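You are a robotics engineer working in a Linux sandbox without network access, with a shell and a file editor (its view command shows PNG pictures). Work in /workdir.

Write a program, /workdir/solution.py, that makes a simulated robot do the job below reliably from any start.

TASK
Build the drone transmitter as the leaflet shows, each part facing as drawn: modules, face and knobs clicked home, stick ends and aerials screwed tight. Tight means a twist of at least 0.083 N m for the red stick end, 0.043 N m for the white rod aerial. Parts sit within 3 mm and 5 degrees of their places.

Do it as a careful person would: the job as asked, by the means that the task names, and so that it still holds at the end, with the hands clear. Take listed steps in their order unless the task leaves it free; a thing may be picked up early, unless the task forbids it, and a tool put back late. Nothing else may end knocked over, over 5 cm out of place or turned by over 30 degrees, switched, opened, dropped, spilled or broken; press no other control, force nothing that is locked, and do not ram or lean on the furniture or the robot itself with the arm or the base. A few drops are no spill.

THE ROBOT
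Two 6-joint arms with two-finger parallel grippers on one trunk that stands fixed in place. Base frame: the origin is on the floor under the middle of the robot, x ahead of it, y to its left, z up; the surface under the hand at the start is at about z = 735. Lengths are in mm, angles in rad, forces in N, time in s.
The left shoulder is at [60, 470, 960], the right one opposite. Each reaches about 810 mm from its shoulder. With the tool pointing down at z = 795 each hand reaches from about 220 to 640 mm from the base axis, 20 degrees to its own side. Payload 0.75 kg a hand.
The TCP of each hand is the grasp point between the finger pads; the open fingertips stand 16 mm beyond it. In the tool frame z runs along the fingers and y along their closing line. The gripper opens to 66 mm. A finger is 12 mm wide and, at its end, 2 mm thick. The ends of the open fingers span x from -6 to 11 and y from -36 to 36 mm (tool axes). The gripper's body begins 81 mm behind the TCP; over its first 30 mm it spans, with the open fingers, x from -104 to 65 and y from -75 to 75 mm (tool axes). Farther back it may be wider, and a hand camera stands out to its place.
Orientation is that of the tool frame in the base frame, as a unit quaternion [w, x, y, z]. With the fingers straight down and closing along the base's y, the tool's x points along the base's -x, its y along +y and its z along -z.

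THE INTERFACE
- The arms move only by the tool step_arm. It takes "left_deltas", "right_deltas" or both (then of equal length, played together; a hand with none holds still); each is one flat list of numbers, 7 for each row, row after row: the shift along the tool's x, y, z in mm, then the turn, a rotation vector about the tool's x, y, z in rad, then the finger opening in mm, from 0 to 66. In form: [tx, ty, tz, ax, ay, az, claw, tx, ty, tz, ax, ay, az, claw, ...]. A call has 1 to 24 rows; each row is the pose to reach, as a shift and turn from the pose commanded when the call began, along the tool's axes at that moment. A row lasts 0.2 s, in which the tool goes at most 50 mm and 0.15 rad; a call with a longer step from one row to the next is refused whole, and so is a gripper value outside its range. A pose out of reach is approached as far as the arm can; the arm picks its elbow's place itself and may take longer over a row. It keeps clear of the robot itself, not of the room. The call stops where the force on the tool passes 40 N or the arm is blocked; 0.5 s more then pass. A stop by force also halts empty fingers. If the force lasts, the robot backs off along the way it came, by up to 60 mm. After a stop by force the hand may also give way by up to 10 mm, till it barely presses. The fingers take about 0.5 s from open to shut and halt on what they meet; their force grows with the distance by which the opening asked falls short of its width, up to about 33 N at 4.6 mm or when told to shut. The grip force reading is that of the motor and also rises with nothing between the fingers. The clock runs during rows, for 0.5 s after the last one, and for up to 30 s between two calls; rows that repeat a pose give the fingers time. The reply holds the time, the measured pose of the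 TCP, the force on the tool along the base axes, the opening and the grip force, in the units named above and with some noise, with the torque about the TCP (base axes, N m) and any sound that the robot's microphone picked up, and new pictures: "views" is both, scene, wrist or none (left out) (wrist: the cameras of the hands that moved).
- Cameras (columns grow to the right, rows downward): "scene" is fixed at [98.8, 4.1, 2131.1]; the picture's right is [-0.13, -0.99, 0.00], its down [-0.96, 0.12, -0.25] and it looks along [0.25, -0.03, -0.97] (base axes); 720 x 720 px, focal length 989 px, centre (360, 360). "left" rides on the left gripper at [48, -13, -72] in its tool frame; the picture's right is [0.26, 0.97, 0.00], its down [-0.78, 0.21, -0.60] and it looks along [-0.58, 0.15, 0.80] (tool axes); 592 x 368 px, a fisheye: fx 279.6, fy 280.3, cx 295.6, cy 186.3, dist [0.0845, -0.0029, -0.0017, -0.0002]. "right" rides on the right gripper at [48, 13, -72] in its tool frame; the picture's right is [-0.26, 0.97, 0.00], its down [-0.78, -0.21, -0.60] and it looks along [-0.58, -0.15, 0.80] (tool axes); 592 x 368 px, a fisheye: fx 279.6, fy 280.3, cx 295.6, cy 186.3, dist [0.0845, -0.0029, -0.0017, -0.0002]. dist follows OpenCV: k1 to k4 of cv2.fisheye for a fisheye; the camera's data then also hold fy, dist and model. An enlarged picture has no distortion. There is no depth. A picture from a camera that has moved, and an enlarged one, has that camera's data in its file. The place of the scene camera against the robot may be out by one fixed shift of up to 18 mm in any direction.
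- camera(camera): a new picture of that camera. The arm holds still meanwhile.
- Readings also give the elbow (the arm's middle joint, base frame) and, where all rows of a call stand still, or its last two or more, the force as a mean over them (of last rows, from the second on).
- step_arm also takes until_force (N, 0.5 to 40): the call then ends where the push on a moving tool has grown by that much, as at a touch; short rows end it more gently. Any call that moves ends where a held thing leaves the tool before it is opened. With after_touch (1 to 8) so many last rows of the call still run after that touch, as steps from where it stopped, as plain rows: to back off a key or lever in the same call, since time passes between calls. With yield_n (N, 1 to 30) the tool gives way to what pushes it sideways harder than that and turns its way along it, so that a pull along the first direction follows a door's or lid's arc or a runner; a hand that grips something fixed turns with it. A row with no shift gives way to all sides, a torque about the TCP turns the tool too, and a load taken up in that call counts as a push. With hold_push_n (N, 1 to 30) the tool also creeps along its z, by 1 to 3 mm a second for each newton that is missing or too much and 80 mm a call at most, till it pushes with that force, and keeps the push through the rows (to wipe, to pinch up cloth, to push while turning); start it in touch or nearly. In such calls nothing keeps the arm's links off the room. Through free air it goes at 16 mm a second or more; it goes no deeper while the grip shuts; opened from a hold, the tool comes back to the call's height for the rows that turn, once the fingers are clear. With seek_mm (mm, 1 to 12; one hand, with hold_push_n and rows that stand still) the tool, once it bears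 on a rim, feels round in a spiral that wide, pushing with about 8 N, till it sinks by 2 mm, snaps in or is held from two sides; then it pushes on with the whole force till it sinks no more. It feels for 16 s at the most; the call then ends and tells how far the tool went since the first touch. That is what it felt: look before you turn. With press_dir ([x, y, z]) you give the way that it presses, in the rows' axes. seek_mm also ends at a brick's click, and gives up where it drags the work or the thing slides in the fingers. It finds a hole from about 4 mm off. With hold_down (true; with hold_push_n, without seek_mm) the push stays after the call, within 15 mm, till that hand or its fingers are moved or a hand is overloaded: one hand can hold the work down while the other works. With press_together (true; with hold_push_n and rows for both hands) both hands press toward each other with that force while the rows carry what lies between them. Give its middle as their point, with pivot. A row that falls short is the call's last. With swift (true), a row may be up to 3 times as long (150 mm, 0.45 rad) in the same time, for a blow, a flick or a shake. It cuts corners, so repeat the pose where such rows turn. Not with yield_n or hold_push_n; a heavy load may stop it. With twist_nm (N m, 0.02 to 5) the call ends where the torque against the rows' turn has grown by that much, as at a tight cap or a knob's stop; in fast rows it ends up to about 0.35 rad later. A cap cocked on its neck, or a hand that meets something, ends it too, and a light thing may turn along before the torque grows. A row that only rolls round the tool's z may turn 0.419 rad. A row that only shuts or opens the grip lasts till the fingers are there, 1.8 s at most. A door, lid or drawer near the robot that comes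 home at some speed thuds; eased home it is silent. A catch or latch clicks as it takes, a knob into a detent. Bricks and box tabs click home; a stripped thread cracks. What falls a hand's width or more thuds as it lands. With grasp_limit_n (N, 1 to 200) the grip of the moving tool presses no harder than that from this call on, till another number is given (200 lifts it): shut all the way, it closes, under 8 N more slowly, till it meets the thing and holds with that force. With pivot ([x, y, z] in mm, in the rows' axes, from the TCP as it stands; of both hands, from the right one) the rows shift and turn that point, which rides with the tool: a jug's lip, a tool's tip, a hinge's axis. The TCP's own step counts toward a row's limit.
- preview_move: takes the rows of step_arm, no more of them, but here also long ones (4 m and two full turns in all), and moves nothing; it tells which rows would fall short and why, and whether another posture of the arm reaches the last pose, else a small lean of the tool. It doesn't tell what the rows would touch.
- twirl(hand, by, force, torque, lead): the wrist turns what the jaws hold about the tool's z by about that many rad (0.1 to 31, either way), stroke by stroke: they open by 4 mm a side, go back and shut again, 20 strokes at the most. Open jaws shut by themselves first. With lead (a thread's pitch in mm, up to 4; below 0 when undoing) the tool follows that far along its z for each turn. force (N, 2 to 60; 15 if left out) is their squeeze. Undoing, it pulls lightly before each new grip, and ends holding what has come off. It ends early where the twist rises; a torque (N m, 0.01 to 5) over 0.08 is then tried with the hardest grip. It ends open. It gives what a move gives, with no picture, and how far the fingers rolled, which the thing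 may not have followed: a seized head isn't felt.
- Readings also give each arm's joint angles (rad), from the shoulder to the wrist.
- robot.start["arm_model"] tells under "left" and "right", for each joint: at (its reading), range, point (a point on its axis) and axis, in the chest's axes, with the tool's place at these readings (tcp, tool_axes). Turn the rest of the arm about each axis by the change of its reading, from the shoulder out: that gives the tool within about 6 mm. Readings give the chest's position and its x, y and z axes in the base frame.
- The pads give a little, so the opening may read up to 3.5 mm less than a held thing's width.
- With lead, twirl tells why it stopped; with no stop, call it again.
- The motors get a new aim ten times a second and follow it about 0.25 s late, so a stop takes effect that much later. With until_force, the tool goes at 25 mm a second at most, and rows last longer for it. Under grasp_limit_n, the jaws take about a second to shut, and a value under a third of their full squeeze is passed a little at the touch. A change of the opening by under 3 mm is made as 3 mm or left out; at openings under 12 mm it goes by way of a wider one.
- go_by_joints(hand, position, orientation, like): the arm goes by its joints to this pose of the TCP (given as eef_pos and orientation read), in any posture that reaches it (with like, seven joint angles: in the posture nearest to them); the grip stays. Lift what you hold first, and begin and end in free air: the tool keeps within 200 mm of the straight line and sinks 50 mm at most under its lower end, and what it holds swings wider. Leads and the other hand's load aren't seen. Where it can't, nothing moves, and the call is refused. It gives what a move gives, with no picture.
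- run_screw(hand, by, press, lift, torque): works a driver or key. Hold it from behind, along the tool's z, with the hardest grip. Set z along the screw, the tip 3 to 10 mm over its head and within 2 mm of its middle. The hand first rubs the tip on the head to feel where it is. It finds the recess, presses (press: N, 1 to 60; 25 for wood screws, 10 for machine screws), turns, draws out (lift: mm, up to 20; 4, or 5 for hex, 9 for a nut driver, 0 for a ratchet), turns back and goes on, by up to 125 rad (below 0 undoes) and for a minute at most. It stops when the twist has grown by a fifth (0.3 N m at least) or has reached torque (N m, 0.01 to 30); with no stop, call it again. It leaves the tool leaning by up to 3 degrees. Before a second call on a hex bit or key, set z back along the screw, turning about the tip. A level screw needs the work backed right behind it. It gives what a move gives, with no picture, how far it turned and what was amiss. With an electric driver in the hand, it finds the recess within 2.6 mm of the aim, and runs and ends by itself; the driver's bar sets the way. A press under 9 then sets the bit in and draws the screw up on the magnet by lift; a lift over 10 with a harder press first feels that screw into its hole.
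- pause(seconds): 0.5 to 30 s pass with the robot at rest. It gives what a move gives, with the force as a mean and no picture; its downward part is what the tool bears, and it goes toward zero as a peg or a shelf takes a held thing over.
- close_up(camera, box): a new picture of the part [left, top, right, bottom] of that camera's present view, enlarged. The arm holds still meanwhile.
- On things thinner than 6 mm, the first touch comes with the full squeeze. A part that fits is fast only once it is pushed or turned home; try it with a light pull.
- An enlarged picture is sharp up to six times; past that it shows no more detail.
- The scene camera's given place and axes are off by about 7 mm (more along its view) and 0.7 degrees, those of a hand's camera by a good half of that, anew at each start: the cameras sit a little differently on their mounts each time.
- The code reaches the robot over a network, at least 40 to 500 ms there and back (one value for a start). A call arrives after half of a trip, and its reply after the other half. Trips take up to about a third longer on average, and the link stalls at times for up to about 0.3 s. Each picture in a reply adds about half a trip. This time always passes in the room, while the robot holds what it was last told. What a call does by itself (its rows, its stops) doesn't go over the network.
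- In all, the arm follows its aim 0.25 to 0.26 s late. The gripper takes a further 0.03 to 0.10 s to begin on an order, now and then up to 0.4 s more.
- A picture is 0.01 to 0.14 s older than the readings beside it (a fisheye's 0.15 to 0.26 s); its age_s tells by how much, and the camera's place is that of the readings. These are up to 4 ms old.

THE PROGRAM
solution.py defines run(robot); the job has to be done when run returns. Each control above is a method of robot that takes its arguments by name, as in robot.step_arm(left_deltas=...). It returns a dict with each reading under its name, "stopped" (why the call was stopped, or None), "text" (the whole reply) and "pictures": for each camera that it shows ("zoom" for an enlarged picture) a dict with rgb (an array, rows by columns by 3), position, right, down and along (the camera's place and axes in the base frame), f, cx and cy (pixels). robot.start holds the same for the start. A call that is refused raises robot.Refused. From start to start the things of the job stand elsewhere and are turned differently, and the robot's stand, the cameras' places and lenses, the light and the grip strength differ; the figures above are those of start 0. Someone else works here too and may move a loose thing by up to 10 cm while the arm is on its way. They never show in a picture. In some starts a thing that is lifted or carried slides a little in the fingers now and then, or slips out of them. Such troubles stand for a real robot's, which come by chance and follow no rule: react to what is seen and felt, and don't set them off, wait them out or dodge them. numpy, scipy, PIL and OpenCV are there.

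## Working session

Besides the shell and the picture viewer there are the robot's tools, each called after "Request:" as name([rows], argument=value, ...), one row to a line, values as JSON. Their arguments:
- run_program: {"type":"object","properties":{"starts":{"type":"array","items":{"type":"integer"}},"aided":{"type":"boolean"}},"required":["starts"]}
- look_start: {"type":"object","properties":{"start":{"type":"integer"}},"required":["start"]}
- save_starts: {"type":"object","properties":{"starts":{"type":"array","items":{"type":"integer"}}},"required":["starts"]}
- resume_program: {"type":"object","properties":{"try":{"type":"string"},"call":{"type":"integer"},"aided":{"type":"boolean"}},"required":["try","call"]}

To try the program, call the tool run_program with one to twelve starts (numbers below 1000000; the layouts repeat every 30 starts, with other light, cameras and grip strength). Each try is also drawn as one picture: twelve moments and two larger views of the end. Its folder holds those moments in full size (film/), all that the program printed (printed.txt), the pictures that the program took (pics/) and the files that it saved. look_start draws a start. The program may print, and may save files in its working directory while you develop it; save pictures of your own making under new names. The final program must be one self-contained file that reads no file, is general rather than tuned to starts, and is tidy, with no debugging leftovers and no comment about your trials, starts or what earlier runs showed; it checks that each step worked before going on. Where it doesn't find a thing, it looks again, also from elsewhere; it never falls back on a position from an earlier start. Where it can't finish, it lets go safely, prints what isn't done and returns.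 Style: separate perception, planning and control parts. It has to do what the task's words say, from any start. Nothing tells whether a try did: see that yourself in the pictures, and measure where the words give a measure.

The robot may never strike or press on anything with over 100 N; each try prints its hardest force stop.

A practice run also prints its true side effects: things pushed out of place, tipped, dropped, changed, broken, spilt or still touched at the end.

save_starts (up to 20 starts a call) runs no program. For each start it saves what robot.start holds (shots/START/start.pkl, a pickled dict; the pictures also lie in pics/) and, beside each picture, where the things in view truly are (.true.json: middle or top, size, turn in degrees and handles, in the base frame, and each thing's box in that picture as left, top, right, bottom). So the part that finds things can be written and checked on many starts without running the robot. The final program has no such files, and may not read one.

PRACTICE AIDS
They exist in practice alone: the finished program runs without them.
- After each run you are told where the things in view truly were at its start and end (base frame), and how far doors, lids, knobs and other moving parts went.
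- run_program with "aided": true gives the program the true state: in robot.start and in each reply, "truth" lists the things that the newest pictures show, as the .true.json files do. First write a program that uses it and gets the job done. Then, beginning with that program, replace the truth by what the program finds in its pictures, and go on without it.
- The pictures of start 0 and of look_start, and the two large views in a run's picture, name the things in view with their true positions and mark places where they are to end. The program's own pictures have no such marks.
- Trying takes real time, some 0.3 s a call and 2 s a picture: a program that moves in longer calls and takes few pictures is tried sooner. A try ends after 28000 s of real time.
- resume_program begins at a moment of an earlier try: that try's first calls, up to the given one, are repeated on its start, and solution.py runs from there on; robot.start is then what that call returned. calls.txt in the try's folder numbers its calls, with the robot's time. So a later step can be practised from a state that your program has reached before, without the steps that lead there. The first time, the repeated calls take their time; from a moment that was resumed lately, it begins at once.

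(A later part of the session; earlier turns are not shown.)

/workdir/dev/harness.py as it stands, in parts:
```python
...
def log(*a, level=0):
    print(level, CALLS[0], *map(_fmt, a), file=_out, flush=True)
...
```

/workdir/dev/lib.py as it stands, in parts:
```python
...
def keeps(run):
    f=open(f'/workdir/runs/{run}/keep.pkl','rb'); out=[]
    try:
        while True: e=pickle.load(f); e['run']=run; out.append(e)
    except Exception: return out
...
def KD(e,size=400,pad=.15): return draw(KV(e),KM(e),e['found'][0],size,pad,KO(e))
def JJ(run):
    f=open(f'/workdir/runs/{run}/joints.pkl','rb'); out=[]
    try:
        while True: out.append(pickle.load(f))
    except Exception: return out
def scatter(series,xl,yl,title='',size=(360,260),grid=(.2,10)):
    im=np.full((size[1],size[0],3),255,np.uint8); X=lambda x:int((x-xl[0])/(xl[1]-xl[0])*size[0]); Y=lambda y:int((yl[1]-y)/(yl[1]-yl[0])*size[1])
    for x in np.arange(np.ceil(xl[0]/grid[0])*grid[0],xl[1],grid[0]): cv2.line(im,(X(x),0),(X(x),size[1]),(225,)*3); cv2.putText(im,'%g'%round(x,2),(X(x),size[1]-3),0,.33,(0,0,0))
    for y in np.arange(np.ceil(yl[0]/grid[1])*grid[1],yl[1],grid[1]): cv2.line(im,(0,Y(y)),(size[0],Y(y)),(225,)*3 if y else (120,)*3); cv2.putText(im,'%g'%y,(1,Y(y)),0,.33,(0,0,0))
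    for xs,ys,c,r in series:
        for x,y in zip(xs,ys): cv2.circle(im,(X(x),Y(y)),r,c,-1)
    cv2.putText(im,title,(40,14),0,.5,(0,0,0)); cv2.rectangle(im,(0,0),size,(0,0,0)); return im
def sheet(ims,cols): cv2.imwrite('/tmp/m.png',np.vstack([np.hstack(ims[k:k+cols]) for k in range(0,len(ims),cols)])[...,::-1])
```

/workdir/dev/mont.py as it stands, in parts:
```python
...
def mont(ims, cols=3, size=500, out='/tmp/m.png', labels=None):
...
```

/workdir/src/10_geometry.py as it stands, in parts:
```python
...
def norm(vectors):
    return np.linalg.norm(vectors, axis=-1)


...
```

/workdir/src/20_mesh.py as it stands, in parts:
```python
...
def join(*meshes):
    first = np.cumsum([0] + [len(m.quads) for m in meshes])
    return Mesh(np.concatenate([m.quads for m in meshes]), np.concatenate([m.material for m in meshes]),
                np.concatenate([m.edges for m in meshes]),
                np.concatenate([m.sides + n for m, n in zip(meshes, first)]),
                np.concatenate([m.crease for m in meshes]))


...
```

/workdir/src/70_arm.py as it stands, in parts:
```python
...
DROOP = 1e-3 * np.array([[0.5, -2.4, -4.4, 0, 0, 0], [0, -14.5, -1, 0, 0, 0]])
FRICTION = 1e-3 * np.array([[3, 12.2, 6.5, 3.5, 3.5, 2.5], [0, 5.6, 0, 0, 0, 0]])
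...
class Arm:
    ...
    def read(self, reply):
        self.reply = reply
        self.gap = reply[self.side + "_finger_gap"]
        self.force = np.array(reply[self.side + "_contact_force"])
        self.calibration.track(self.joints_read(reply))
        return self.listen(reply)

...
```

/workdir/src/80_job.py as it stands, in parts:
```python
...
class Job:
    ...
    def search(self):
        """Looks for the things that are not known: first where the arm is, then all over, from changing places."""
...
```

```bash
cd /workdir; python3 dev/sum.py 035 | cut -c1-600; cat > /tmp/a.py <<'EOF'
exec(open('/workdir/dev/lib.py').read())
def res(r,j):
    d=(r['q']-r['q0'])[j]; l=(1,r['lever'][1]); s=np.sign(d)
    return 1000*((r['way'][-1]-r['q'])[j]-(l@DROOP)[j]-s*(l@FRICTION)[j]), s
for run in ['034_start3','035_start3','034_start10','035_start10','034_start6','035_start6','035_start13']:
    R=[r for r in JJ(run) if 'step_joints' in r['by'] and r['side']=='right']
    out=[]
    for j in range(1,6):
        e=np.array([res(r,j) for r in R if abs((r['q']-r['q0'])[j])>.002])
        x=np.linalg.lstsq(np.c_[np.ones(len(e)),e[:,1]],e[:,0],rcond=None)[0]
        out.append('%5.1f %5.1f ±%.1f'%(*x,(e[:,0]-x[0]-x[1]*e[:,1]).std()))
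    B=[e['found'][0][2,3]-735 for e in keeps(run) if e['tag']=='base']
    print(run.ljust(12),len(R),' | '.join(out),'base z %.1f±%.1f'%(np.mean(B),np.std(B)))
EOF
python3 /tmp/a.py; grep -n "stopped" runs/035_start3/log.txt | cut -c1-200
```

```text
035_start3 (3) 302:STOP(the force on the tool passed its l); 414:STUCK dev stop; END 414 calls, t 525 cpu 15
035_start6 (3) 121:battery is not where it was; 372:STUCK dev stop; END 372 calls, t 536 cpu 14
035_start10 (3) 363:STUCK dev stop; END 363 calls, t 469 cpu 13
035_start13 (3) 359:STUCK dev stop; END 359 calls, t 517 cpu 13
034_start3   406  -4.0  -1.0 ±5.8 |   9.5  -1.1 ±5.8 |  -1.1  -1.9 ±3.5 |  -4.2  -0.8 ±4.1 |   2.1  -5.1 ±2.7 base z 1.3±1.2
035_start3   31  -2.6  -0.5 ±1.9 |   3.4  -5.8 ±4.3 |  -0.5  -2.1 ±2.6 |  -0.3  -2.9 ±3.8 |   1.2  -5.5 ±1.1 base z -0.2±0.1
034_start10  415   1.7  -1.1 ±4.1 |  -7.5  -2.8 ±6.5 |   0.0  -1.2 ±3.9 |   5.6  -0.7 ±5.3 |   0.9  -4.8 ±5.8 base z 0.9±1.2
035_start10  30  -1.7  -1.5 ±2.4 |   3.0  -2.4 ±2.9 |  -0.5  -1.8 ±2.4 |  -2.0  -2.9 ±3.2 |  -1.3  -4.9 ±3.9 base z -0.1±0.2
034_start6   212  -3.0   1.1 ±4.6 |   5.4  -6.1 ±8.1 |   0.5  -1.5 ±3.5 |  -1.1  -2.9 ±5.7 |   0.4  -4.1 ±4.7 base z 0.2±0.5
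035_start6   54   0.1   0.1 ±0.6 |  -0.6  -6.2 ±3.9 |   1.2  -2.2 ±2.3 |   0.9  -3.0 ±3.2 |  -0.9  -5.1 ±2.3 base z -0.1±0.2
035_start13  27   0.5  -2.0 ±2.5 |   6.2  -4.0 ±2.0 |   0.7  -0.7 ±2.9 |  -1.1  -2.7 ±3.4 |   1.1  -5.6 ±2.0 base z -0.4±0.2
259:0 302 REPLY step_arm stopped in row 2 (left hand): the force on the tool passed its limit at 40 N (the readings are from after the stop); the commanded pose is now the measured one []
```

```bash
cd /workdir; W=170 dev/lg 035_start3 3 288 312 | grep -v judge; echo; W=170 dev/lg 034_start6 3 168 184 | grep -v judge; echo;  W=170 dev/lg 034_start6 3 240 256 | grep -v judge; echo;  W=170 dev/lg 034_start5 3 232 249 | grep -v judge
```

```text
288 take left board [362.6 452.5 742.5] lean 20 cost 0.5
291   locate board [0.3 0.5 -0.1 | -0.1 -0.0 -0.0]
294   locate board [-0.1 0.3 0.1 | -0.0 0.0 0.0]
296     settle [-0.5 -1.0 -0.7 | -0.2 -0.1 -0.1] step [-0.0 0.0 0.0 -4.3 4.4 0.0] got [0.1 0.2 1.0 -7.5 -0.8 3.7]
297     settle [-0.7 -0.3 -0.7 | 0.0 -0.1 -0.3] step [-0.0 0.0 0.0 0.0 3.1 0.0] got [-0.0 -0.7 0.7 0.0 -0.4 -0.1]
297   at grip [-0.5 -0.3 -0.8 | 0.0 -0.1 -0.3]
298   press f 0 height -1.6 miss [-0.8 -0.2 1.6 | 0.1 0.1 -0.2] F [0.8 0.8 2.9] gap 61.00 wait 0
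299   press f -0 height -3.4 miss [-0.2 -0.1 3.4 | 0.1 -0.0 -0.1] F [-3.9 0.8 8.0] gap 60.70 wait 0
300   press f -0 height -3.5 miss [-0.9 -0.2 3.5 | 0.2 0.2 -0.2] F [-2.3 1.8 13.4] gap 61.40 wait 0
301   press f 2 height -3.5 miss [-1.0 -0.3 3.5 | 0.2 0.2 -0.3] F [-1.6 1.8 16.4] gap 61.40 wait 0
302 REPLY step_arm stopped in row 2 (left hand): the force on the tool passed its limit at 40 N (the readings are from after the stop); the commanded pose is now the me
302   gap 44.4 of 45.7 [-0.3 -0.4 3.7 | 0.4 -0.0 -0.8]
305   load support 0.72 [-0.5 0.0 -0.0 | -0.2 0.0 0.1]
305 leave board [442.5 2.5 735.0] 1.00
311   load support 0.69 [-0.1 -0.0 -0.0 | -0.0 0.0 0.0]
312     settle [0.2 0.8 -5.9 | 0.2 0.1 0.1] step [0.0 9.3 1.4 0.0 -9.7 -0.0] got [0.4 11.5 -0.4 -2.7 -11.8 5.8]

169   locate board [-0.2 0.5 0.0 | 0.1 -0.0 0.0]
172   locate board [0.4 -0.2 -0.2 | -0.0 -0.1 0.0]
174     settle [-0.7 -1.0 0.2 | -0.0 -0.2 0.1] step [-0.0 -0.0 0.0 -6.3 -2.0 0.0] got [0.2 1.7 -3.9 -8.2 -1.1 1.7]
174   at grip [-0.5 0.5 0.2 | 0.3 -0.4 -0.0]
175   press f 0 height -1.6 miss [-0.8 1.8 1.6 | 0.8 -0.2 -0.0] F [-3.2 2.5 5.6] gap 61.00 wait 0
176   press f 1 height -1.8 miss [-0.8 1.9 1.8 | 0.7 -0.2 0.0] F [0.5 -1.0 7.6] gap 61.40 wait 0
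177   press f 2 height -1.7 miss [-1.0 2.1 1.7 | 0.8 -0.1 -0.0] F [-2.0 0.0 9.9] gap 61.40 wait 0
178 REPLY step_arm stopped in row 1 (left hand): the force on the tool passed its limit at 40 N (the readings are from after the stop); the commanded pose is now the me
178   gap 44.4 of 45.7 [-1.7 -0.4 1.8 | 0.4 -0.2 -0.1]
181   load support 0.66 [-1.0 0.0 -0.2 | -0.3 -0.0 0.2]
181 leave board [422.5 -37.5 735.0] 1.00

240   press f 0 height 39.3 miss [-2.1 -2.0 -39.3 | 5.2 -4.6 -0.1] F [-11.9 -13.4 1.0] gap 35.00 wait 0
241   press f -0 height 47.2 miss [-3.2 -4.8 -47.2 | 4.8 -4.6 -0.0] F [-10.7 -11.5 -0.1] gap 35.00 wait 1
242   press f -0 height 54.7 miss [-4.6 -3.3 -54.7 | 5.4 -4.5 -0.0] F [-5.4 -6.7 0.5] gap 35.00 wait 2
243   press f -0 height 53.2 miss [-1.9 -2.2 -53.2 | 6.1 -5.5 -0.0] F [-11.9 -14.2 0.0] gap 35.00 wait 0
244   press f 0 height 57.1 miss [-3.1 -2.5 -57.1 | 6.1 -5.2 -0.0] F [-2.8 -2.3 -0.4] gap 35.00 wait 1
245   press f 0 height 67.9 miss [-4.7 -5.3 -67.9 | 5.6 -5.1 -0.1] F [-10.9 -11.5 0.3] gap 35.00 wait 2
246   press f 0 height 64.6 miss [-2.5 -1.4 -64.6 | 7.0 -6.2 -0.1] F [-12.6 -12.3 -0.4] gap 35.00 wait 0
247   press f -1 height 75.4 miss [-4.9 -4.8 -75.4 | 6.2 -5.8 -0.2] F [-10.5 -10.6 0.0] gap 35.00 wait 1
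248   press f -1 height 86.6 miss [-4.9 -4.4 -86.6 | 6.1 -5.9 -0.1] F [3.8 4.2 1.9] gap 35.00 wait 2
249   press f -1 height 83.6 miss [-2.1 -1.9 -83.6 | 7.2 -7.0 -0.0] F [-3.9 -4.2 0.5] gap 35.00 wait 0
250   press f -1 height 85.9 miss [-2.7 -2.3 -85.9 | 6.9 -6.9 -0.0] F [-1.8 -2.6 0.3] gap 35.00 wait 1
251   gap 0.0 of 20.0 [-0.4 -0.3 -71.5 | 7.9 -7.9 -0.1]
254 SETBACK the board was not gripped well

233   locate board [-0.1 0.0 0.0 | 0.1 -0.1 -0.0]
236   locate board [-0.3 0.3 -0.1 | 0.1 -0.0 -0.0]
237     settle [-1.2 -0.9 -0.1 | -0.1 0.1 -0.1] step [-0.0 0.0 0.0 -7.6 3.7 0.0] got [-0.3 -0.9 1.2 -7.4 5.9 2.2]
239     settle [0.3 -1.6 -0.7 | -0.0 -0.1 0.2] step [-0.0 0.0 -0.0 -9.0 -3.8 0.0] got [-0.2 2.2 -5.8 -4.9 -2.3 -4.0]
240     settle [-0.9 -0.1 -1.7 | 0.3 -0.1 -0.1] step [-0.0 1.5 0.0 -2.4 2.3 0.0] got [0.2 0.0 1.3 -4.2 3.1 5.1]
241     settle [0.0 0.1 -1.5 | 0.4 -0.3 0.0] step [-0.0 0.0 0.0 0.0 0.0 0.0] got [0.4 -0.5 0.9 0.0 4.1 2.0]
242     settle [0.9 -0.4 -1.2 | 0.3 -0.4 0.2] step [-0.0 1.2 0.0 -0.0 -5.6 0.0] got [-0.1 -0.1 0.5 4.4 -9.1 -2.9]
243     settle [-0.8 -0.5 -1.1 | 0.3 -0.0 -0.0] step [-0.0 0.0 -0.0 -3.8 3.0 0.0] got [0.1 0.1 1.4 -6.2 9.0 -0.0]
244     settle [1.4 -0.4 -0.7 | 0.4 -0.6 0.1] step [-0.0 0.0 -0.0 0.0 -6.7 0.0] got [-0.7 -0.9 10.5 -0.1 -18.5 1.2]
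245     settle [0.6 -1.0 1.8 | 0.4 -0.2 -0.3] step [-0.0 -1.4 -4.9 -0.0 4.2 0.0] got [0.5 -12.1 -0.6 -0.6 1.1 0.1]
246     settle [-1.4 0.2 -5.2 | 0.7 0.2 -0.3] step [-3.3 7.9 -2.0 9.9 -0.0 -0.0] got [-4.4 0.1 0.2 13.4 0.3 -0.3]
246   at grip [-0.2 0.6 -4.2 | 0.2 0.6 0.2]
248 SETBACK the fingers do not get around the board
```

```bash
cd /workdir; cat > /tmp/a.py <<'EOF'
exec(open('/workdir/dev/lib.py').read())
def res(r,j):
    d=(r['q']-r['q0'])[j]; l=(1,r['lever'][1]); s=np.sign(d)
    return 1000*((r['way'][-1]-r['q'])[j]-(l@DROOP)[j]-s*(l@FRICTION)[j])
ims=[]
for run in ['034_start3','034_start10','034_start5','034_start1']:
    R=[r for r in JJ(run) if r['side']=='right']
    for j in (0,1,2,4):
        S=[]
        for by,c in (('step_joints',(255,0,0)),('glide',(0,0,255))):
            rr=[r for r in R if by in r['by'] and abs((r['q']-r['q0'])[j])>.002]
            S.append(([r['call'] for r in rr],[res(r,j) for r in rr],c,1))
        ims.append(scatter(S,(0,2000),(-25,25),f'{run} j{j}',size=(450,220),grid=(200,5)))
sheet(ims,4)
EOF
python3 /tmp/a.py
```

```text
(no output)
```

View /tmp/m.png

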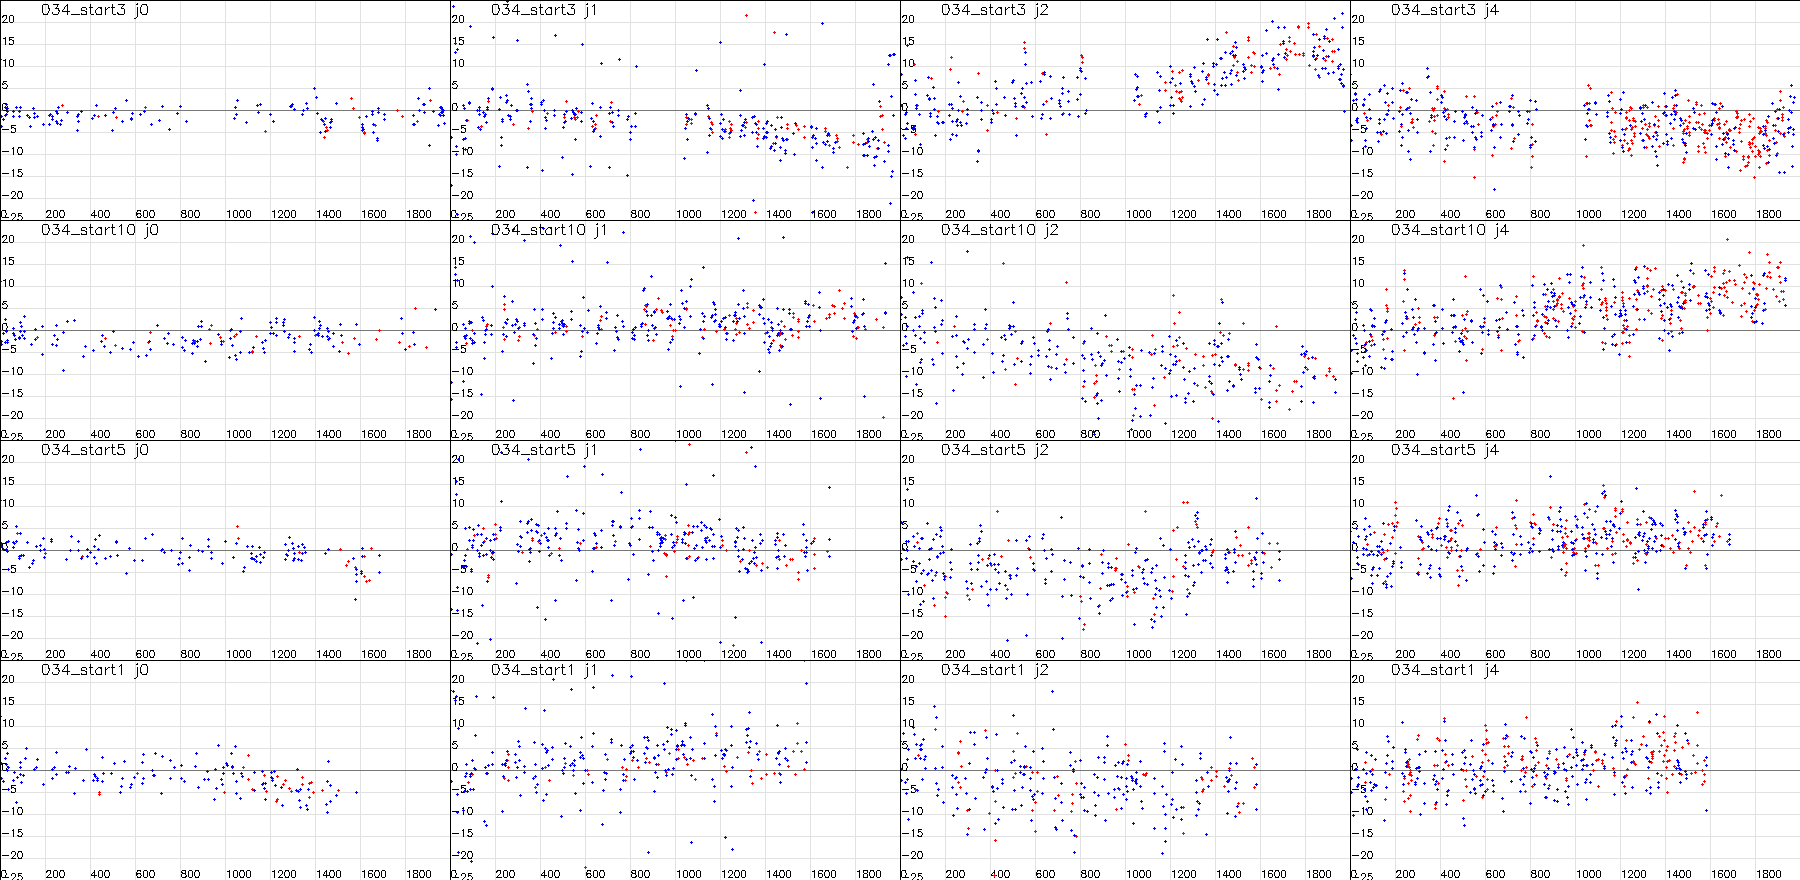

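```bash
cd /workdir; for r in runs/034_* runs/035_*; do echo $r; awk '/take right board/{f=1} f&&/press f|gap .* of|load support|inspect|WIGGLE/{ if ($3=="press") {p=$0} else { if (p) print p; p=""; print } } /inspect board/{f=0}' $r/log.txt | cut -c1-105 | awk '!/load support/ || !s++'; done 2>&1 | head -90
```

```text
runs/034_start1
1 245   press f 2 height -1.6 miss [-1.6 -1.2 1.6 | -0.2 0.4 0.1] F [-3.1 -2.6 8.6] gap 33.00 wait 0
1 246   gap 16.5 of 18.0 [-2.2 -1.6 1.3 | -0.4 0.5 0.1]
1 249   load support 0.57 [1.7 -0.2 -0.1 | 0.0 -0.2 0.7]
1 289   press f 6 height -0.4 miss [-1.4 -1.3 0.4 | -0.6 0.4 -0.0] F [-5.8 -5.1 18.0] gap 16.50 wait 0
0 295 inspect board support 0 0.71 [0.4 0.3 -0.1 | 0.0 -0.1 -0.0] clicked False
runs/034_start10
1 246   press f 2 height -2.3 miss [-0.8 -1.3 2.3 | -0.3 0.6 0.1] F [-5.8 -9.2 7.9] gap 33.10 wait 0
1 247   gap 16.3 of 18.0 [-0.7 -1.5 2.5 | -0.3 0.6 0.2]
1 250   load support 0.63 [0.1 0.0 0.9 | 0.2 0.1 0.0]
1 267   press f 6 height 12.9 miss [-0.4 -0.4 -12.9 | 0.1 0.6 0.1] F [-1.2 -0.3 14.3] gap 16.30 wait 0
0 267   WIGGLE
1 275   press f 6 height -1.1 miss [3.1 1.8 1.1 | 0.8 -0.2 -0.0] F [-6.2 -5.0 14.4] gap 16.30 wait 0
0 281 inspect board support 0 0.63 [-2.9 -2.2 -4.0 | -0.3 0.0 0.2] clicked False
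1 295   press f 2 height -1.7 miss [0.2 -0.5 1.7 | 0.2 0.5 0.0] F [1.1 -0.1 14.6] gap 33.60 wait 0
1 296   gap 16.3 of 18.0 [0.3 -1.0 1.7 | 0.2 0.5 -0.1]
1 326   press f 6 height 0.3 miss [0.2 -0.1 -0.3 | 0.3 -0.0 -0.1] F [-3.7 -3.0 16.5] gap 16.30 wait 0
0 332 inspect board support 0 0.63 [0.2 0.5 -0.4 | 0.1 -0.2 -0.0] clicked False
runs/034_start2
1 72   press f 2 height -3.7 miss [-1.0 -0.2 3.7 | -0.1 0.5 0.1] F [1.3 -1.3 12.1] gap 61.70 wait 0
1 73   gap 44.3 of 45.7 [0.6 0.1 3.8 | 0.2 0.4 -0.1]
1 76   load support 0.67 [0.4 -0.0 -0.6 | -0.1 0.1 0.0]
1 93   press f 4 height -0.3 miss [-0.1 -0.5 0.3 | 0.3 0.0 -0.1] F [-9.3 -1.7 12.4] gap 44.30 wait 0
1 109   gap 17.1 of 17.4 [-0.6 0.2 0.5 | 0.2 0.4 -0.4]
1 124   press f 4 height -1.3 miss [0.7 0.6 1.3 | 0.1 -0.3 0.1] F [-4.9 -8.2 10.8] gap 17.10 wait 0
1 141   gap 14.6 of 16.0 [0.6 -0.4 -0.0 | 0.1 0.2 -0.2]
1 158   press f 4 height -0.2 miss [-1.2 0.2 0.2 | 0.0 0.1 -0.1] F [-1.6 -0.9 17.9] gap 14.60 wait 0
1 174   gap 11.8 of 12.3 [-0.9 0.4 1.0 | -0.1 0.4 -0.2]
1 190   press f 4 height -0.1 miss [-0.9 0.2 0.1 | 0.4 0.5 -0.1] F [-7.4 0.2 15.1] gap 11.80 wait 0
1 208   gap 11.8 of 12.3 [-0.0 0.2 0.1 | -0.0 -0.2 -0.0]
1 223   press f 4 height -1.2 miss [0.7 -0.7 1.2 | 0.5 -0.2 -0.1] F [-2.5 -2.8 22.4] gap 11.50 wait 0
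1 244   gap 2.5 of 3.0 [-0.4 0.7 -0.8 | 0.3 -0.2 -0.2]
1 250   press f 3 height -0.6 miss [-0.6 -0.7 0.6 | 0.1 0.3 -0.2] F [0.3 -0.4 9.0] gap 2.50 wait 0
1 266   gap 29.1 of 30.0 [-0.7 0.4 0.5 | 0.1 -0.1 0.2]
1 289   press f 4 height 0.9 miss [0.1 0.6 -0.9 | -0.5 0.1 0.1] F [-4.9 7.4 10.2] gap 29.10 wait 0
1 305   gap 57.0 of 58.0 [0.7 1.4 0.1 | 0.5 -0.2 -0.2]
1 351   press f 6 height 0.0 miss [-0.2 -0.4 -0.0 | 0.1 -0.3 -0.1] F [-3.1 -4.3 17.6] gap 57.00 wait 0
0 357 inspect battery support 0 0.73 [-0.4 0.9 0.1 | 1.3 1.6 -0.5] clicked False
1 369   press f 2 height -1.9 miss [-1.2 -0.5 1.9 | -0.0 0.3 -0.0] F [0.3 -1.2 11.2] gap 35.30 wait 0
1 370   gap 18.3 of 20.0 [-1.4 -0.7 1.6 | 0.0 0.4 0.1]
1 394   press f 6 height -0.2 miss [-1.1 -0.2 0.2 | 0.5 0.3 -0.0] F [-1.9 -4.7 19.7] gap 18.30 wait 0
0 400 inspect board support 0 0.74 [-0.2 0.4 -0.5 | -0.0 -0.0 0.1] clicked False
runs/034_start3
1 355   press f 2 height -0.3 miss [-0.3 -1.1 0.3 | -0.2 0.3 -0.0] F [-2.1 -2.1 7.1] gap 33.30 wait 0
1 356   gap 16.3 of 18.0 [-0.5 -1.1 0.2 | -0.2 0.3 -0.0]
1 359   load support 0.66 [0.7 -0.0 -0.4 | -0.3 0.0 0.8]
1 404   press f 6 height 0.1 miss [0.2 -0.3 -0.1 | 0.1 0.4 0.1] F [-3.4 -5.5 12.0] gap 16.30 wait 0
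0 410 inspect board support 0 0.70 [0.7 -1.2 -3.6 | -0.4 -0.2 -0.3] clicked False
runs/034_start4
1 256   press f 2 height -0.4 miss [-0.2 -1.0 0.4 | -0.7 0.3 0.4] F [-1.7 -2.2 4.9] gap 35.20 wait 0
1 257   gap 18.4 of 20.0 [-0.1 -0.9 -0.1 | -0.8 0.4 0.4]
1 260   load support 0.72 [1.0 -0.2 0.6 | 0.7 -0.1 -0.5]
1 292   press f 2 height -1.8 miss [-0.3 0.4 1.8 | 0.1 0.0 -0.2] F [-2.4 0.4 10.2] gap 33.60 wait 0
1 293   gap 16.4 of 18.0 [-0.2 0.7 1.5 | 0.2 -0.0 -0.3]
1 317   press f 6 height -0.4 miss [-0.1 -0.3 0.4 | 0.4 0.2 -0.0] F [-6.6 -5.4 14.7] gap 16.40 wait 0
0 323 inspect board support 0 0.67 [-0.5 0.2 -0.4 | 0.2 -0.1 0.0] clicked False
runs/034_start5
1 310   press f 2 height -1.6 miss [-2.5 -2.4 1.6 | -0.7 0.6 0.0] F [-0.2 -0.3 10.6] gap 35.00 wait 0
1 311   gap 18.6 of 20.0 [-2.1 -3.2 1.3 | -0.9 0.5 0.1]
1 314   load support 0.68 [-0.9 -0.0 -0.2 | -0.1 0.5 -1.1]
1 341   press f 6 height -0.2 miss [-0.8 -0.0 0.2 | 0.0 0.3 0.0] F [-1.1 -0.1 17.3] gap 18.60 wait 0
0 347 inspect board support 0 0.65 [0.2 -0.5 -0.5 | -0.2 0.1 0.1] clicked False
runs/034_start6
1 250   press f -1 height 85.9 miss [-2.7 -2.3 -85.9 | 6.9 -6.9 -0.0] F [-1.8 -2.6 0.3] gap 35.00 wait 1
1 251   gap 0.0 of 20.0 [-0.4 -0.3 -71.5 | 7.9 -7.9 -0.1]
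1 268   press f 2 height -1.0 miss [-1.1 -1.1 1.0 | -0.3 0.5 0.1] F [-0.7 -1.4 7.2] gap 32.00 wait 0
1 269   gap 16.3 of 18.0 [-1.3 -1.3 0.9 | -0.4 0.5 0.1]
1 272   load support 0.68 [-0.6 0.0 -0.2 | -0.0 0.1 -0.1]
1 307   press f 6 height -0.7 miss [-0.7 -0.0 0.7 | 0.4 0.2 -0.1] F [-6.7 -5.1 17.0] gap 16.30 wait 0
0 313 inspect board support 0 0.71 [-0.2 -0.3 -0.4 | 0.1 -0.0 -0.2] clicked False
runs/034_start8
1 189   press f 2 height -0.9 miss [-0.2 -0.3 0.9 | -0.1 0.0 -0.1] F [-1.6 -2.4 8.8] gap 33.00 wait 0
1 190   gap 16.5 of 18.0 [0.2 -0.7 0.8 | -0.1 0.0 -0.4]
1 193   load support 0.62 [-0.7 -0.1 0.1 | 0.1 0.2 0.6]
1 218   press f 6 height 0.4 miss [-0.3 -0.3 -0.4 | -0.8 0.1 -0.0] F [-2.5 -2.1 16.7] gap 16.20 wait 0
0 224 inspect board support 0 0.68 [0.2 0.3 -0.3 | -0.1 0.0 0.1] clicked False
runs/035_start10
1 248   press f 2 height -2.0 miss [-1.6 -1.8 2.0 | -0.5 0.6 -0.1] F [-0.3 -0.4 11.6] gap 33.40 wait 0
1 249   gap 16.3 of 18.0 [-1.5 -1.8 2.0 | -0.5 0.7 -0.0]
1 252   load support 0.63 [-0.2 -0.1 0.7 | 0.6 -0.0 0.0]
1 274   press f 6 height -1.3 miss [-0.4 0.0 1.3 | 0.6 -0.1 -0.0] F [-1.5 -1.3 19.3] gap 16.30 wait 0
0 280 inspect board support 0 0.64 [0.4 0.2 -0.4 | 0.2 -0.2 0.0] clicked False
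runs/035_start13
1 244   press f 2 height -2.0 miss [-0.6 -1.3 2.0 | -0.3 0.0 -0.5] F [-2.7 -3.4 14.4] gap 35.00 wait 0
1 245   gap 18.5 of 20.0 [-0.9 -2.1 1.9 | -0.5 0.2 -0.6]
1 248   load support 0.66 [-1.5 -0.0 0.2 | 0.1 -0.0 0.3]
1 271   press f 6 height -0.4 miss [-1.1 -0.5 0.4 | 0.2 0.1 0.1] F [-3.6 -2.8 18.8] gap 18.50 wait 0
0 277 inspect board support 0 0.68 [0.5 -0.0 -0.3 | -0.2 -0.0 0.0] clicked False
runs/035_start3
1 344   press f 2 height -1.8 miss [0.2 -1.2 1.8 | -0.6 -0.2 -0.1] F [-2.7 -0.7 11.9] gap 33.30 wait 0
```

```bash
cd /workdir; grep -l "slipped out" runs/0[23]*/log.txt; for r in $(grep -l "slipped out" runs/0[23]*/log.txt); do d=$(dirname $r); for c in $(grep "slipped out" $r | awk '{print $2}'); do echo "== $d $c"; awk -v c=$c '$2>=c-5 && $2<=c+3 && $1<=1' $r | grep -v "press f\|locate" | cut -c1-190; sed -n "$((c-3)),$((c))p" $d/calls.txt | tr '\n' ';'; echo; done; done
```

```text
runs/032_start10/log.txt
runs/033_start14/log.txt
runs/034_start4/log.txt
== runs/032_start10 287
1 283   load support 0.72 [-0.0 -0.0 -0.1 | -0.0 -0.1 0.0]
1 283   base support 0.72 [0.0 0.2 0.9 | 0.1 0.0 -0.0]
1 283   align [-0.2 -0.2 1.4 | 0.0 0.3 -0.2]
0 287 REPLY step_arm stopped in row 1 (right hand): the held thing left the tool; the commanded pose is now the measured one []
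0 287 SETBACK the board slipped out
284 298.9 s step_arm;285 299.9 s step_arm;286 300.9 s step_arm;287 301.8 s step_arm;
== runs/033_start14 192
1 187   at grip [-0.6 -0.7 -2.1 | -0.1 0.0 -0.2]
1 188   gap 57.0 of 58.0 [-0.6 -0.7 -3.0 | -0.2 0.1 -0.2]
1 191   load support 0.64 [0.2 0.3 5.7 | -0.7 0.1 0.4]
0 191 insert battery [0.0 -47.0 6.0]
0 192 REPLY step_arm stopped in row 1 (right hand): the held thing left the tool; the commanded pose is now the measured one []
0 192 SETBACK the battery slipped out
1 195 blob [422.3 -36.7 745.0] 2277 battery [420.5 -36.8 747.7] -89.30
0 195 CHECKPOINT t 208 cpu 10
0 195 take right battery [420.5 -36.8 747.7] lean 0 cost 2.0
189 203.2 s step_arm;190 204.4 s step_arm;191 204.5 s close_up;192 205.8 s step_arm;
== runs/034_start4 201
1 198   at grip [0.3 -0.2 0.8 | -0.4 -0.3 -0.0]
1 199   gap 57.2 of 58.0 [0.6 0.5 0.7 | -0.2 -0.3 -0.1]
0 201 REPLY step_arm stopped in row 1 (right hand): the held thing left the tool; the commanded pose is now the measured one []
0 201 SETBACK the battery slipped out
198 261.8 s step_arm;199 263.4 s step_arm;200 264.8 s step_arm;201 266.0 s step_arm;
== runs/034_start4 870
1 867   at grip [-0.7 -0.0 0.9 | 0.2 0.5 -0.5]
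1 868   gap 38.8 of 39.5 [-1.2 -0.9 -0.6 | -0.0 0.7 -0.6]
0 870 REPLY step_arm stopped in row 3 (right hand): the held thing left the tool; the commanded pose is now the measured one []
0 870 SETBACK the stick unit slipped out
867 1163.0 s step_arm;868 1164.6 s step_arm;869 1166.0 s step_arm;870 1168.2 s step_arm;
```

```bash
cd /workdir; cat > /tmp/a.py <<'EOF'
import re,glob,numpy as np
BS=[]
for run in sorted(glob.glob('/workdir/runs/03[1345]_*')):
    first=False; ev=[]
    for l in open(run+'/log.txt'):
        w=l.split()
        if len(w)>3 and w[2]=='take': first=True; name=w[4]
        m=re.search(r'load support (\S+) \[(.*) \| (.*)\]',l)
        if m:
            d=np.array((m[2]+' '+m[3]).split(),float)
            if np.linalg.norm(d[:3])>(2.8 if first else 1.8) or np.abs(d[3:]).max()>3.5 or float(m[1])<0.27: ev.append(f"{w[1]}{'L' if first else ''} {name} s{m[1]} [{m[2]}|{m[3]}]")
            first=False
        m=re.search(r'base support (\S+)',l)
        if m and ('034' in run or '035' in run): BS.append(float(m[1]))
    print(run[14:],'; '.join(ev)[:700])
print(np.percentile(BS,[0,.5,1,5,25,50,95]))
EOF
python3 /tmp/a.py
```

```text
031_start1 326 radio s0.66 [-0.6 -0.1 1.8|-0.1 -0.1 0.2]
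031_start2 
031_start3 
031_start4 280 board s0.66 [-2.8 -0.1 4.1|0.3 -2.5 -0.0]; 425L radio s0.46 [0.8 0.2 -2.7|-0.1 -2.0 0.4]
031_start5 117 radio s0.37 [0.5 0.1 -1.9|-0.0 -0.6 -0.1]; 316 board s0.72 [1.1 0.0 1.8|-0.1 2.6 0.1]
031_start6 
031_start7 774 toggle s0.60 [0.8 -0.6 -2.5|0.1 -0.6 0.1]; 1842L aerial s0.45 [-1.6 -0.7 2.9|0.7 -1.3 -0.0]
031_start8 152 board s0.72 [0.7 0.0 4.1|0.0 0.4 0.1]; 200 board s0.55 [1.1 -0.0 3.0|0.6 0.7 0.7]; 290 radio s0.72 [-0.7 -0.5 1.7|-0.8 -0.4 0.2]
033_start13 
033_start14 191L battery s0.64 [0.2 0.3 5.7|-0.7 0.1 0.4]; 281 board s0.68 [2.0 -0.1 6.0|0.4 -0.8 0.1]
033_start15 347 board s0.69 [0.4 -0.8 2.1|2.9 1.3 -0.6]
033_start6 
034_start1 166L battery s0.55 [-0.3 -0.0 3.4|-0.1 1.2 0.0]; 216 board s0.66 [1.6 -0.2 4.3|1.0 -0.5 -0.8]; 258 board s0.67 [0.2 0.1 2.1|-0.0 2.0 -0.6]; 315 radio s0.67 [-0.6 -0.1 1.9|-0.1 0.0 0.2]; 479 motor s0.47 [-0.2 -0.1 3.6|0.3 1.4 0.0]; 782 stick s0.53 [-0.3 -0.2 2.8|0.4 0.3 -0.1]
034_start10 122L battery s0.58 [-0.1 -0.2 -3.1|0.4 -2.2 -0.5]; 127 battery s0.52 [0.1 0.2 2.5|0.3 0.9 0.8]; 427L display s0.66 [-5.0 0.3 1.2|4.1 0.3 8.6]; 877L stick s0.80 [2.0 -0.3 3.1|-0.3 0.4 0.6]; 1801L aerial s0.41 [3.4 -0.6 -0.7|0.4 3.1 -0.0]
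034_start2 
034_start3 843L stick s0.67 [0.4 -0.1 2.9|0.1 0.1 0.2]; 1926 aerial s0.09 [0.2 -0.4 0.1|0.2 0.5 0.0]; 1931 aerial s0.09 [-4.7 -0.6 0.4|0.6 -3.0 0.0]
034_start4 348 radio s0.57 [0.9 0.0 -1.6|0.3 2.3 0.3]; 386L radio s0.46 [1.3 0.2 -3.8|-0.1 -1.6 -0.2]
034_start5 76 radio s0.52 [2.1 0.3 -2.6|0.1 3.1 0.0]; 201 battery s0.68 [1.3 0.3 6.1|-0.8 1.9 -0.4]; 490L motor s0.63 [-2.9 -0.1 -0.8|-0.5 -1.5 0.2]
034_start6 621L toggle s0.60 [-6.9 0.1 -2.7|-0.4 -1.7 -0.4]
034_start8 202 board s0.68 [0.1 -0.1 4.4|0.3 0.7 -0.7]; 244 radio s0.45 [0.6 -0.2 -1.9|0.3 -0.6 0.3]; 280 radio s0.71 [-0.7 -0.6 1.6|0.6 -0.6 1.2]; 1399L aerial s0.42 [-1.9 -0.3 2.7|0.1 -1.1 0.0]
035_start10 
035_start13 
035_start3 
035_start6 
[0.27 0.41 0.43 0.49 0.59 0.64 0.74]
```

```bash
cd /workdir; W=130 dev/lg 034_start8 1 189 224 | grep -v "base support"; W=130 dev/lg 034_start1 1 205 222 | grep -v "base support"; cat > /tmp/a.py <<'EOF'
exec(open('/workdir/dev/lib.py').read())
E=[]
for run,calls in (('034_start8',(193,202)),('034_start1',(210,216)),('034_start5',(195,201)),('034_start6',(621,))):
    K=[e for e in keeps(run) if e['tag']=='load']
    for c in calls: E.append([e for e in K if e['call']<=c][-1])
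mont([KD(e,440,.1) for e in E][:8],4,440,labels=['%s %d %.2f'%(e['run'],e['call'],e['found'][2]) for e in E][:8])
EOF
python3 /tmp/a.py
```

```text
189   press f 2 height -0.9 miss [-0.2 -0.3 0.9 | -0.1 0.0 -0.1] F [-1.6 -2.4 8.8] gap 33.00 wait 0
190   gap 16.5 of 18.0 [0.2 -0.7 0.8 | -0.1 0.0 -0.4]
193   load support 0.62 [-0.7 -0.1 0.1 | 0.1 0.2 0.6]
193 insert board [0.0 14.0 6.0]
202   load support 0.68 [0.1 -0.1 4.4 | 0.3 0.7 -0.7]
202   align [0.3 0.4 5.0 | -0.8 0.3 -0.5]
204   load support 0.68 [0.0 0.0 -0.0 | 0.0 0.0 0.0]
204   align [-0.6 -0.3 -0.0 | -0.6 0.2 -0.3]
205   press f 0 height 16.8 miss [-1.0 -0.3 -16.8 | -0.5 0.3 0.3] F [-1.6 -0.9 1.7] gap 16.20 wait 0
206   press f 2 height 16.3 miss [-0.6 -0.6 -16.3 | -0.6 0.2 0.3] F [5.3 5.2 -1.1] gap 16.20 wait 1
207   press f 2 height 14.2 miss [-0.4 -1.0 -14.2 | -0.7 0.2 0.3] F [0.3 0.9 2.6] gap 16.20 wait 0
208   press f 2 height 13.5 miss [-0.1 0.4 -13.5 | -0.5 0.1 0.0] F [6.2 4.1 -0.4] gap 16.20 wait 1
209   press f 2 height 11.1 miss [0.0 -0.2 -11.1 | -0.8 0.2 -0.0] F [-0.7 -1.3 1.9] gap 16.20 wait 0
210   press f 1 height 8.1 miss [0.3 0.1 -8.1 | -0.7 0.1 -0.0] F [-2.5 -2.6 2.7] gap 16.20 wait 0
211   press f 0 height 5.9 miss [0.9 0.5 -5.9 | -0.6 -0.1 -0.0] F [-3.3 -3.6 1.8] gap 16.20 wait 0
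212   press f 0 height 4.2 miss [0.9 0.3 -4.2 | -0.6 -0.1 -0.0] F [-2.3 -1.9 1.6] gap 16.20 wait 0
213   press f 0 height 1.2 miss [0.9 0.5 -1.2 | -0.6 -0.2 0.0] F [-2.2 -3.0 2.5] gap 16.20 wait 0
214   press f -0 height 0.8 miss [0.4 0.1 -0.8 | -0.6 -0.0 0.0] F [-2.6 -2.0 5.0] gap 16.20 wait 0
215   press f 1 height 0.6 miss [0.2 -0.0 -0.6 | -0.7 0.0 -0.0] F [-1.6 -1.5 7.2] gap 16.20 wait 0
216   press f 3 height 0.5 miss [-0.0 -0.2 -0.5 | -0.8 0.1 -0.0] F [0.2 -0.3 13.9] gap 16.20 wait 0
217   press f 4 height 0.4 miss [-0.3 -0.3 -0.4 | -0.8 0.1 -0.0] F [-2.5 -2.4 17.1] gap 16.20 wait 0
218   press f 6 height 0.4 miss [-0.3 -0.3 -0.4 | -0.8 0.1 -0.0] F [-2.5 -2.1 16.7] gap 16.20 wait 0
224 inspect board support 0 0.68 [0.2 0.3 -0.3 | -0.1 0.0 0.1] clicked False
224 CHECKPOINT t 299 cpu 11
205   press f 0 height -1.8 miss [-0.1 0.4 1.8 | 0.6 -0.2 -0.3] F [-5.1 0.9 5.7] gap 61.30 wait 0
206   press f 0 height -1.9 miss [-0.2 0.4 1.9 | 0.7 -0.2 -0.3] F [-9.1 2.2 10.2] gap 61.40 wait 0
207   press f 2 height -1.9 miss [-0.2 0.4 1.9 | 0.7 -0.2 -0.5] F [-9.7 0.6 10.7] gap 61.50 wait 0
208   gap 44.5 of 45.7 [-0.1 -3.0 2.1 | 0.7 -0.5 -0.7]
211   load support 0.59 [-0.4 0.2 -0.0 | -1.1 0.1 0.8]
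211 leave board [422.5 -57.5 735.0] 1.00
216   load support 0.66 [1.6 -0.2 4.3 | 1.0 -0.5 -0.8]
218   press f 0 height 2.6 miss [-1.0 0.8 -2.6 | 0.2 -0.0 -0.1] F [0.1 0.3 1.6] gap 44.50 wait 0
219   press f 2 height 2.7 miss [0.3 -0.7 -2.7 | -0.4 -0.5 0.0] F [-1.2 0.9 0.3] gap 44.50 wait 1
220   press f 2 height -0.7 miss [0.5 -1.7 0.7 | -0.9 -0.6 0.0] F [-8.9 13.1 4.3] gap 44.50 wait 0
221   press f 1 height -0.8 miss [0.3 -1.3 0.8 | -0.8 -0.6 0.1] F [-3.0 3.9 5.0] gap 44.50 wait 0
222   press f 2 height -1.1 miss [-0.0 -1.0 1.1 | -1.0 -0.6 0.1] F [-9.3 12.9 8.0] gap 44.50 wait 0
```

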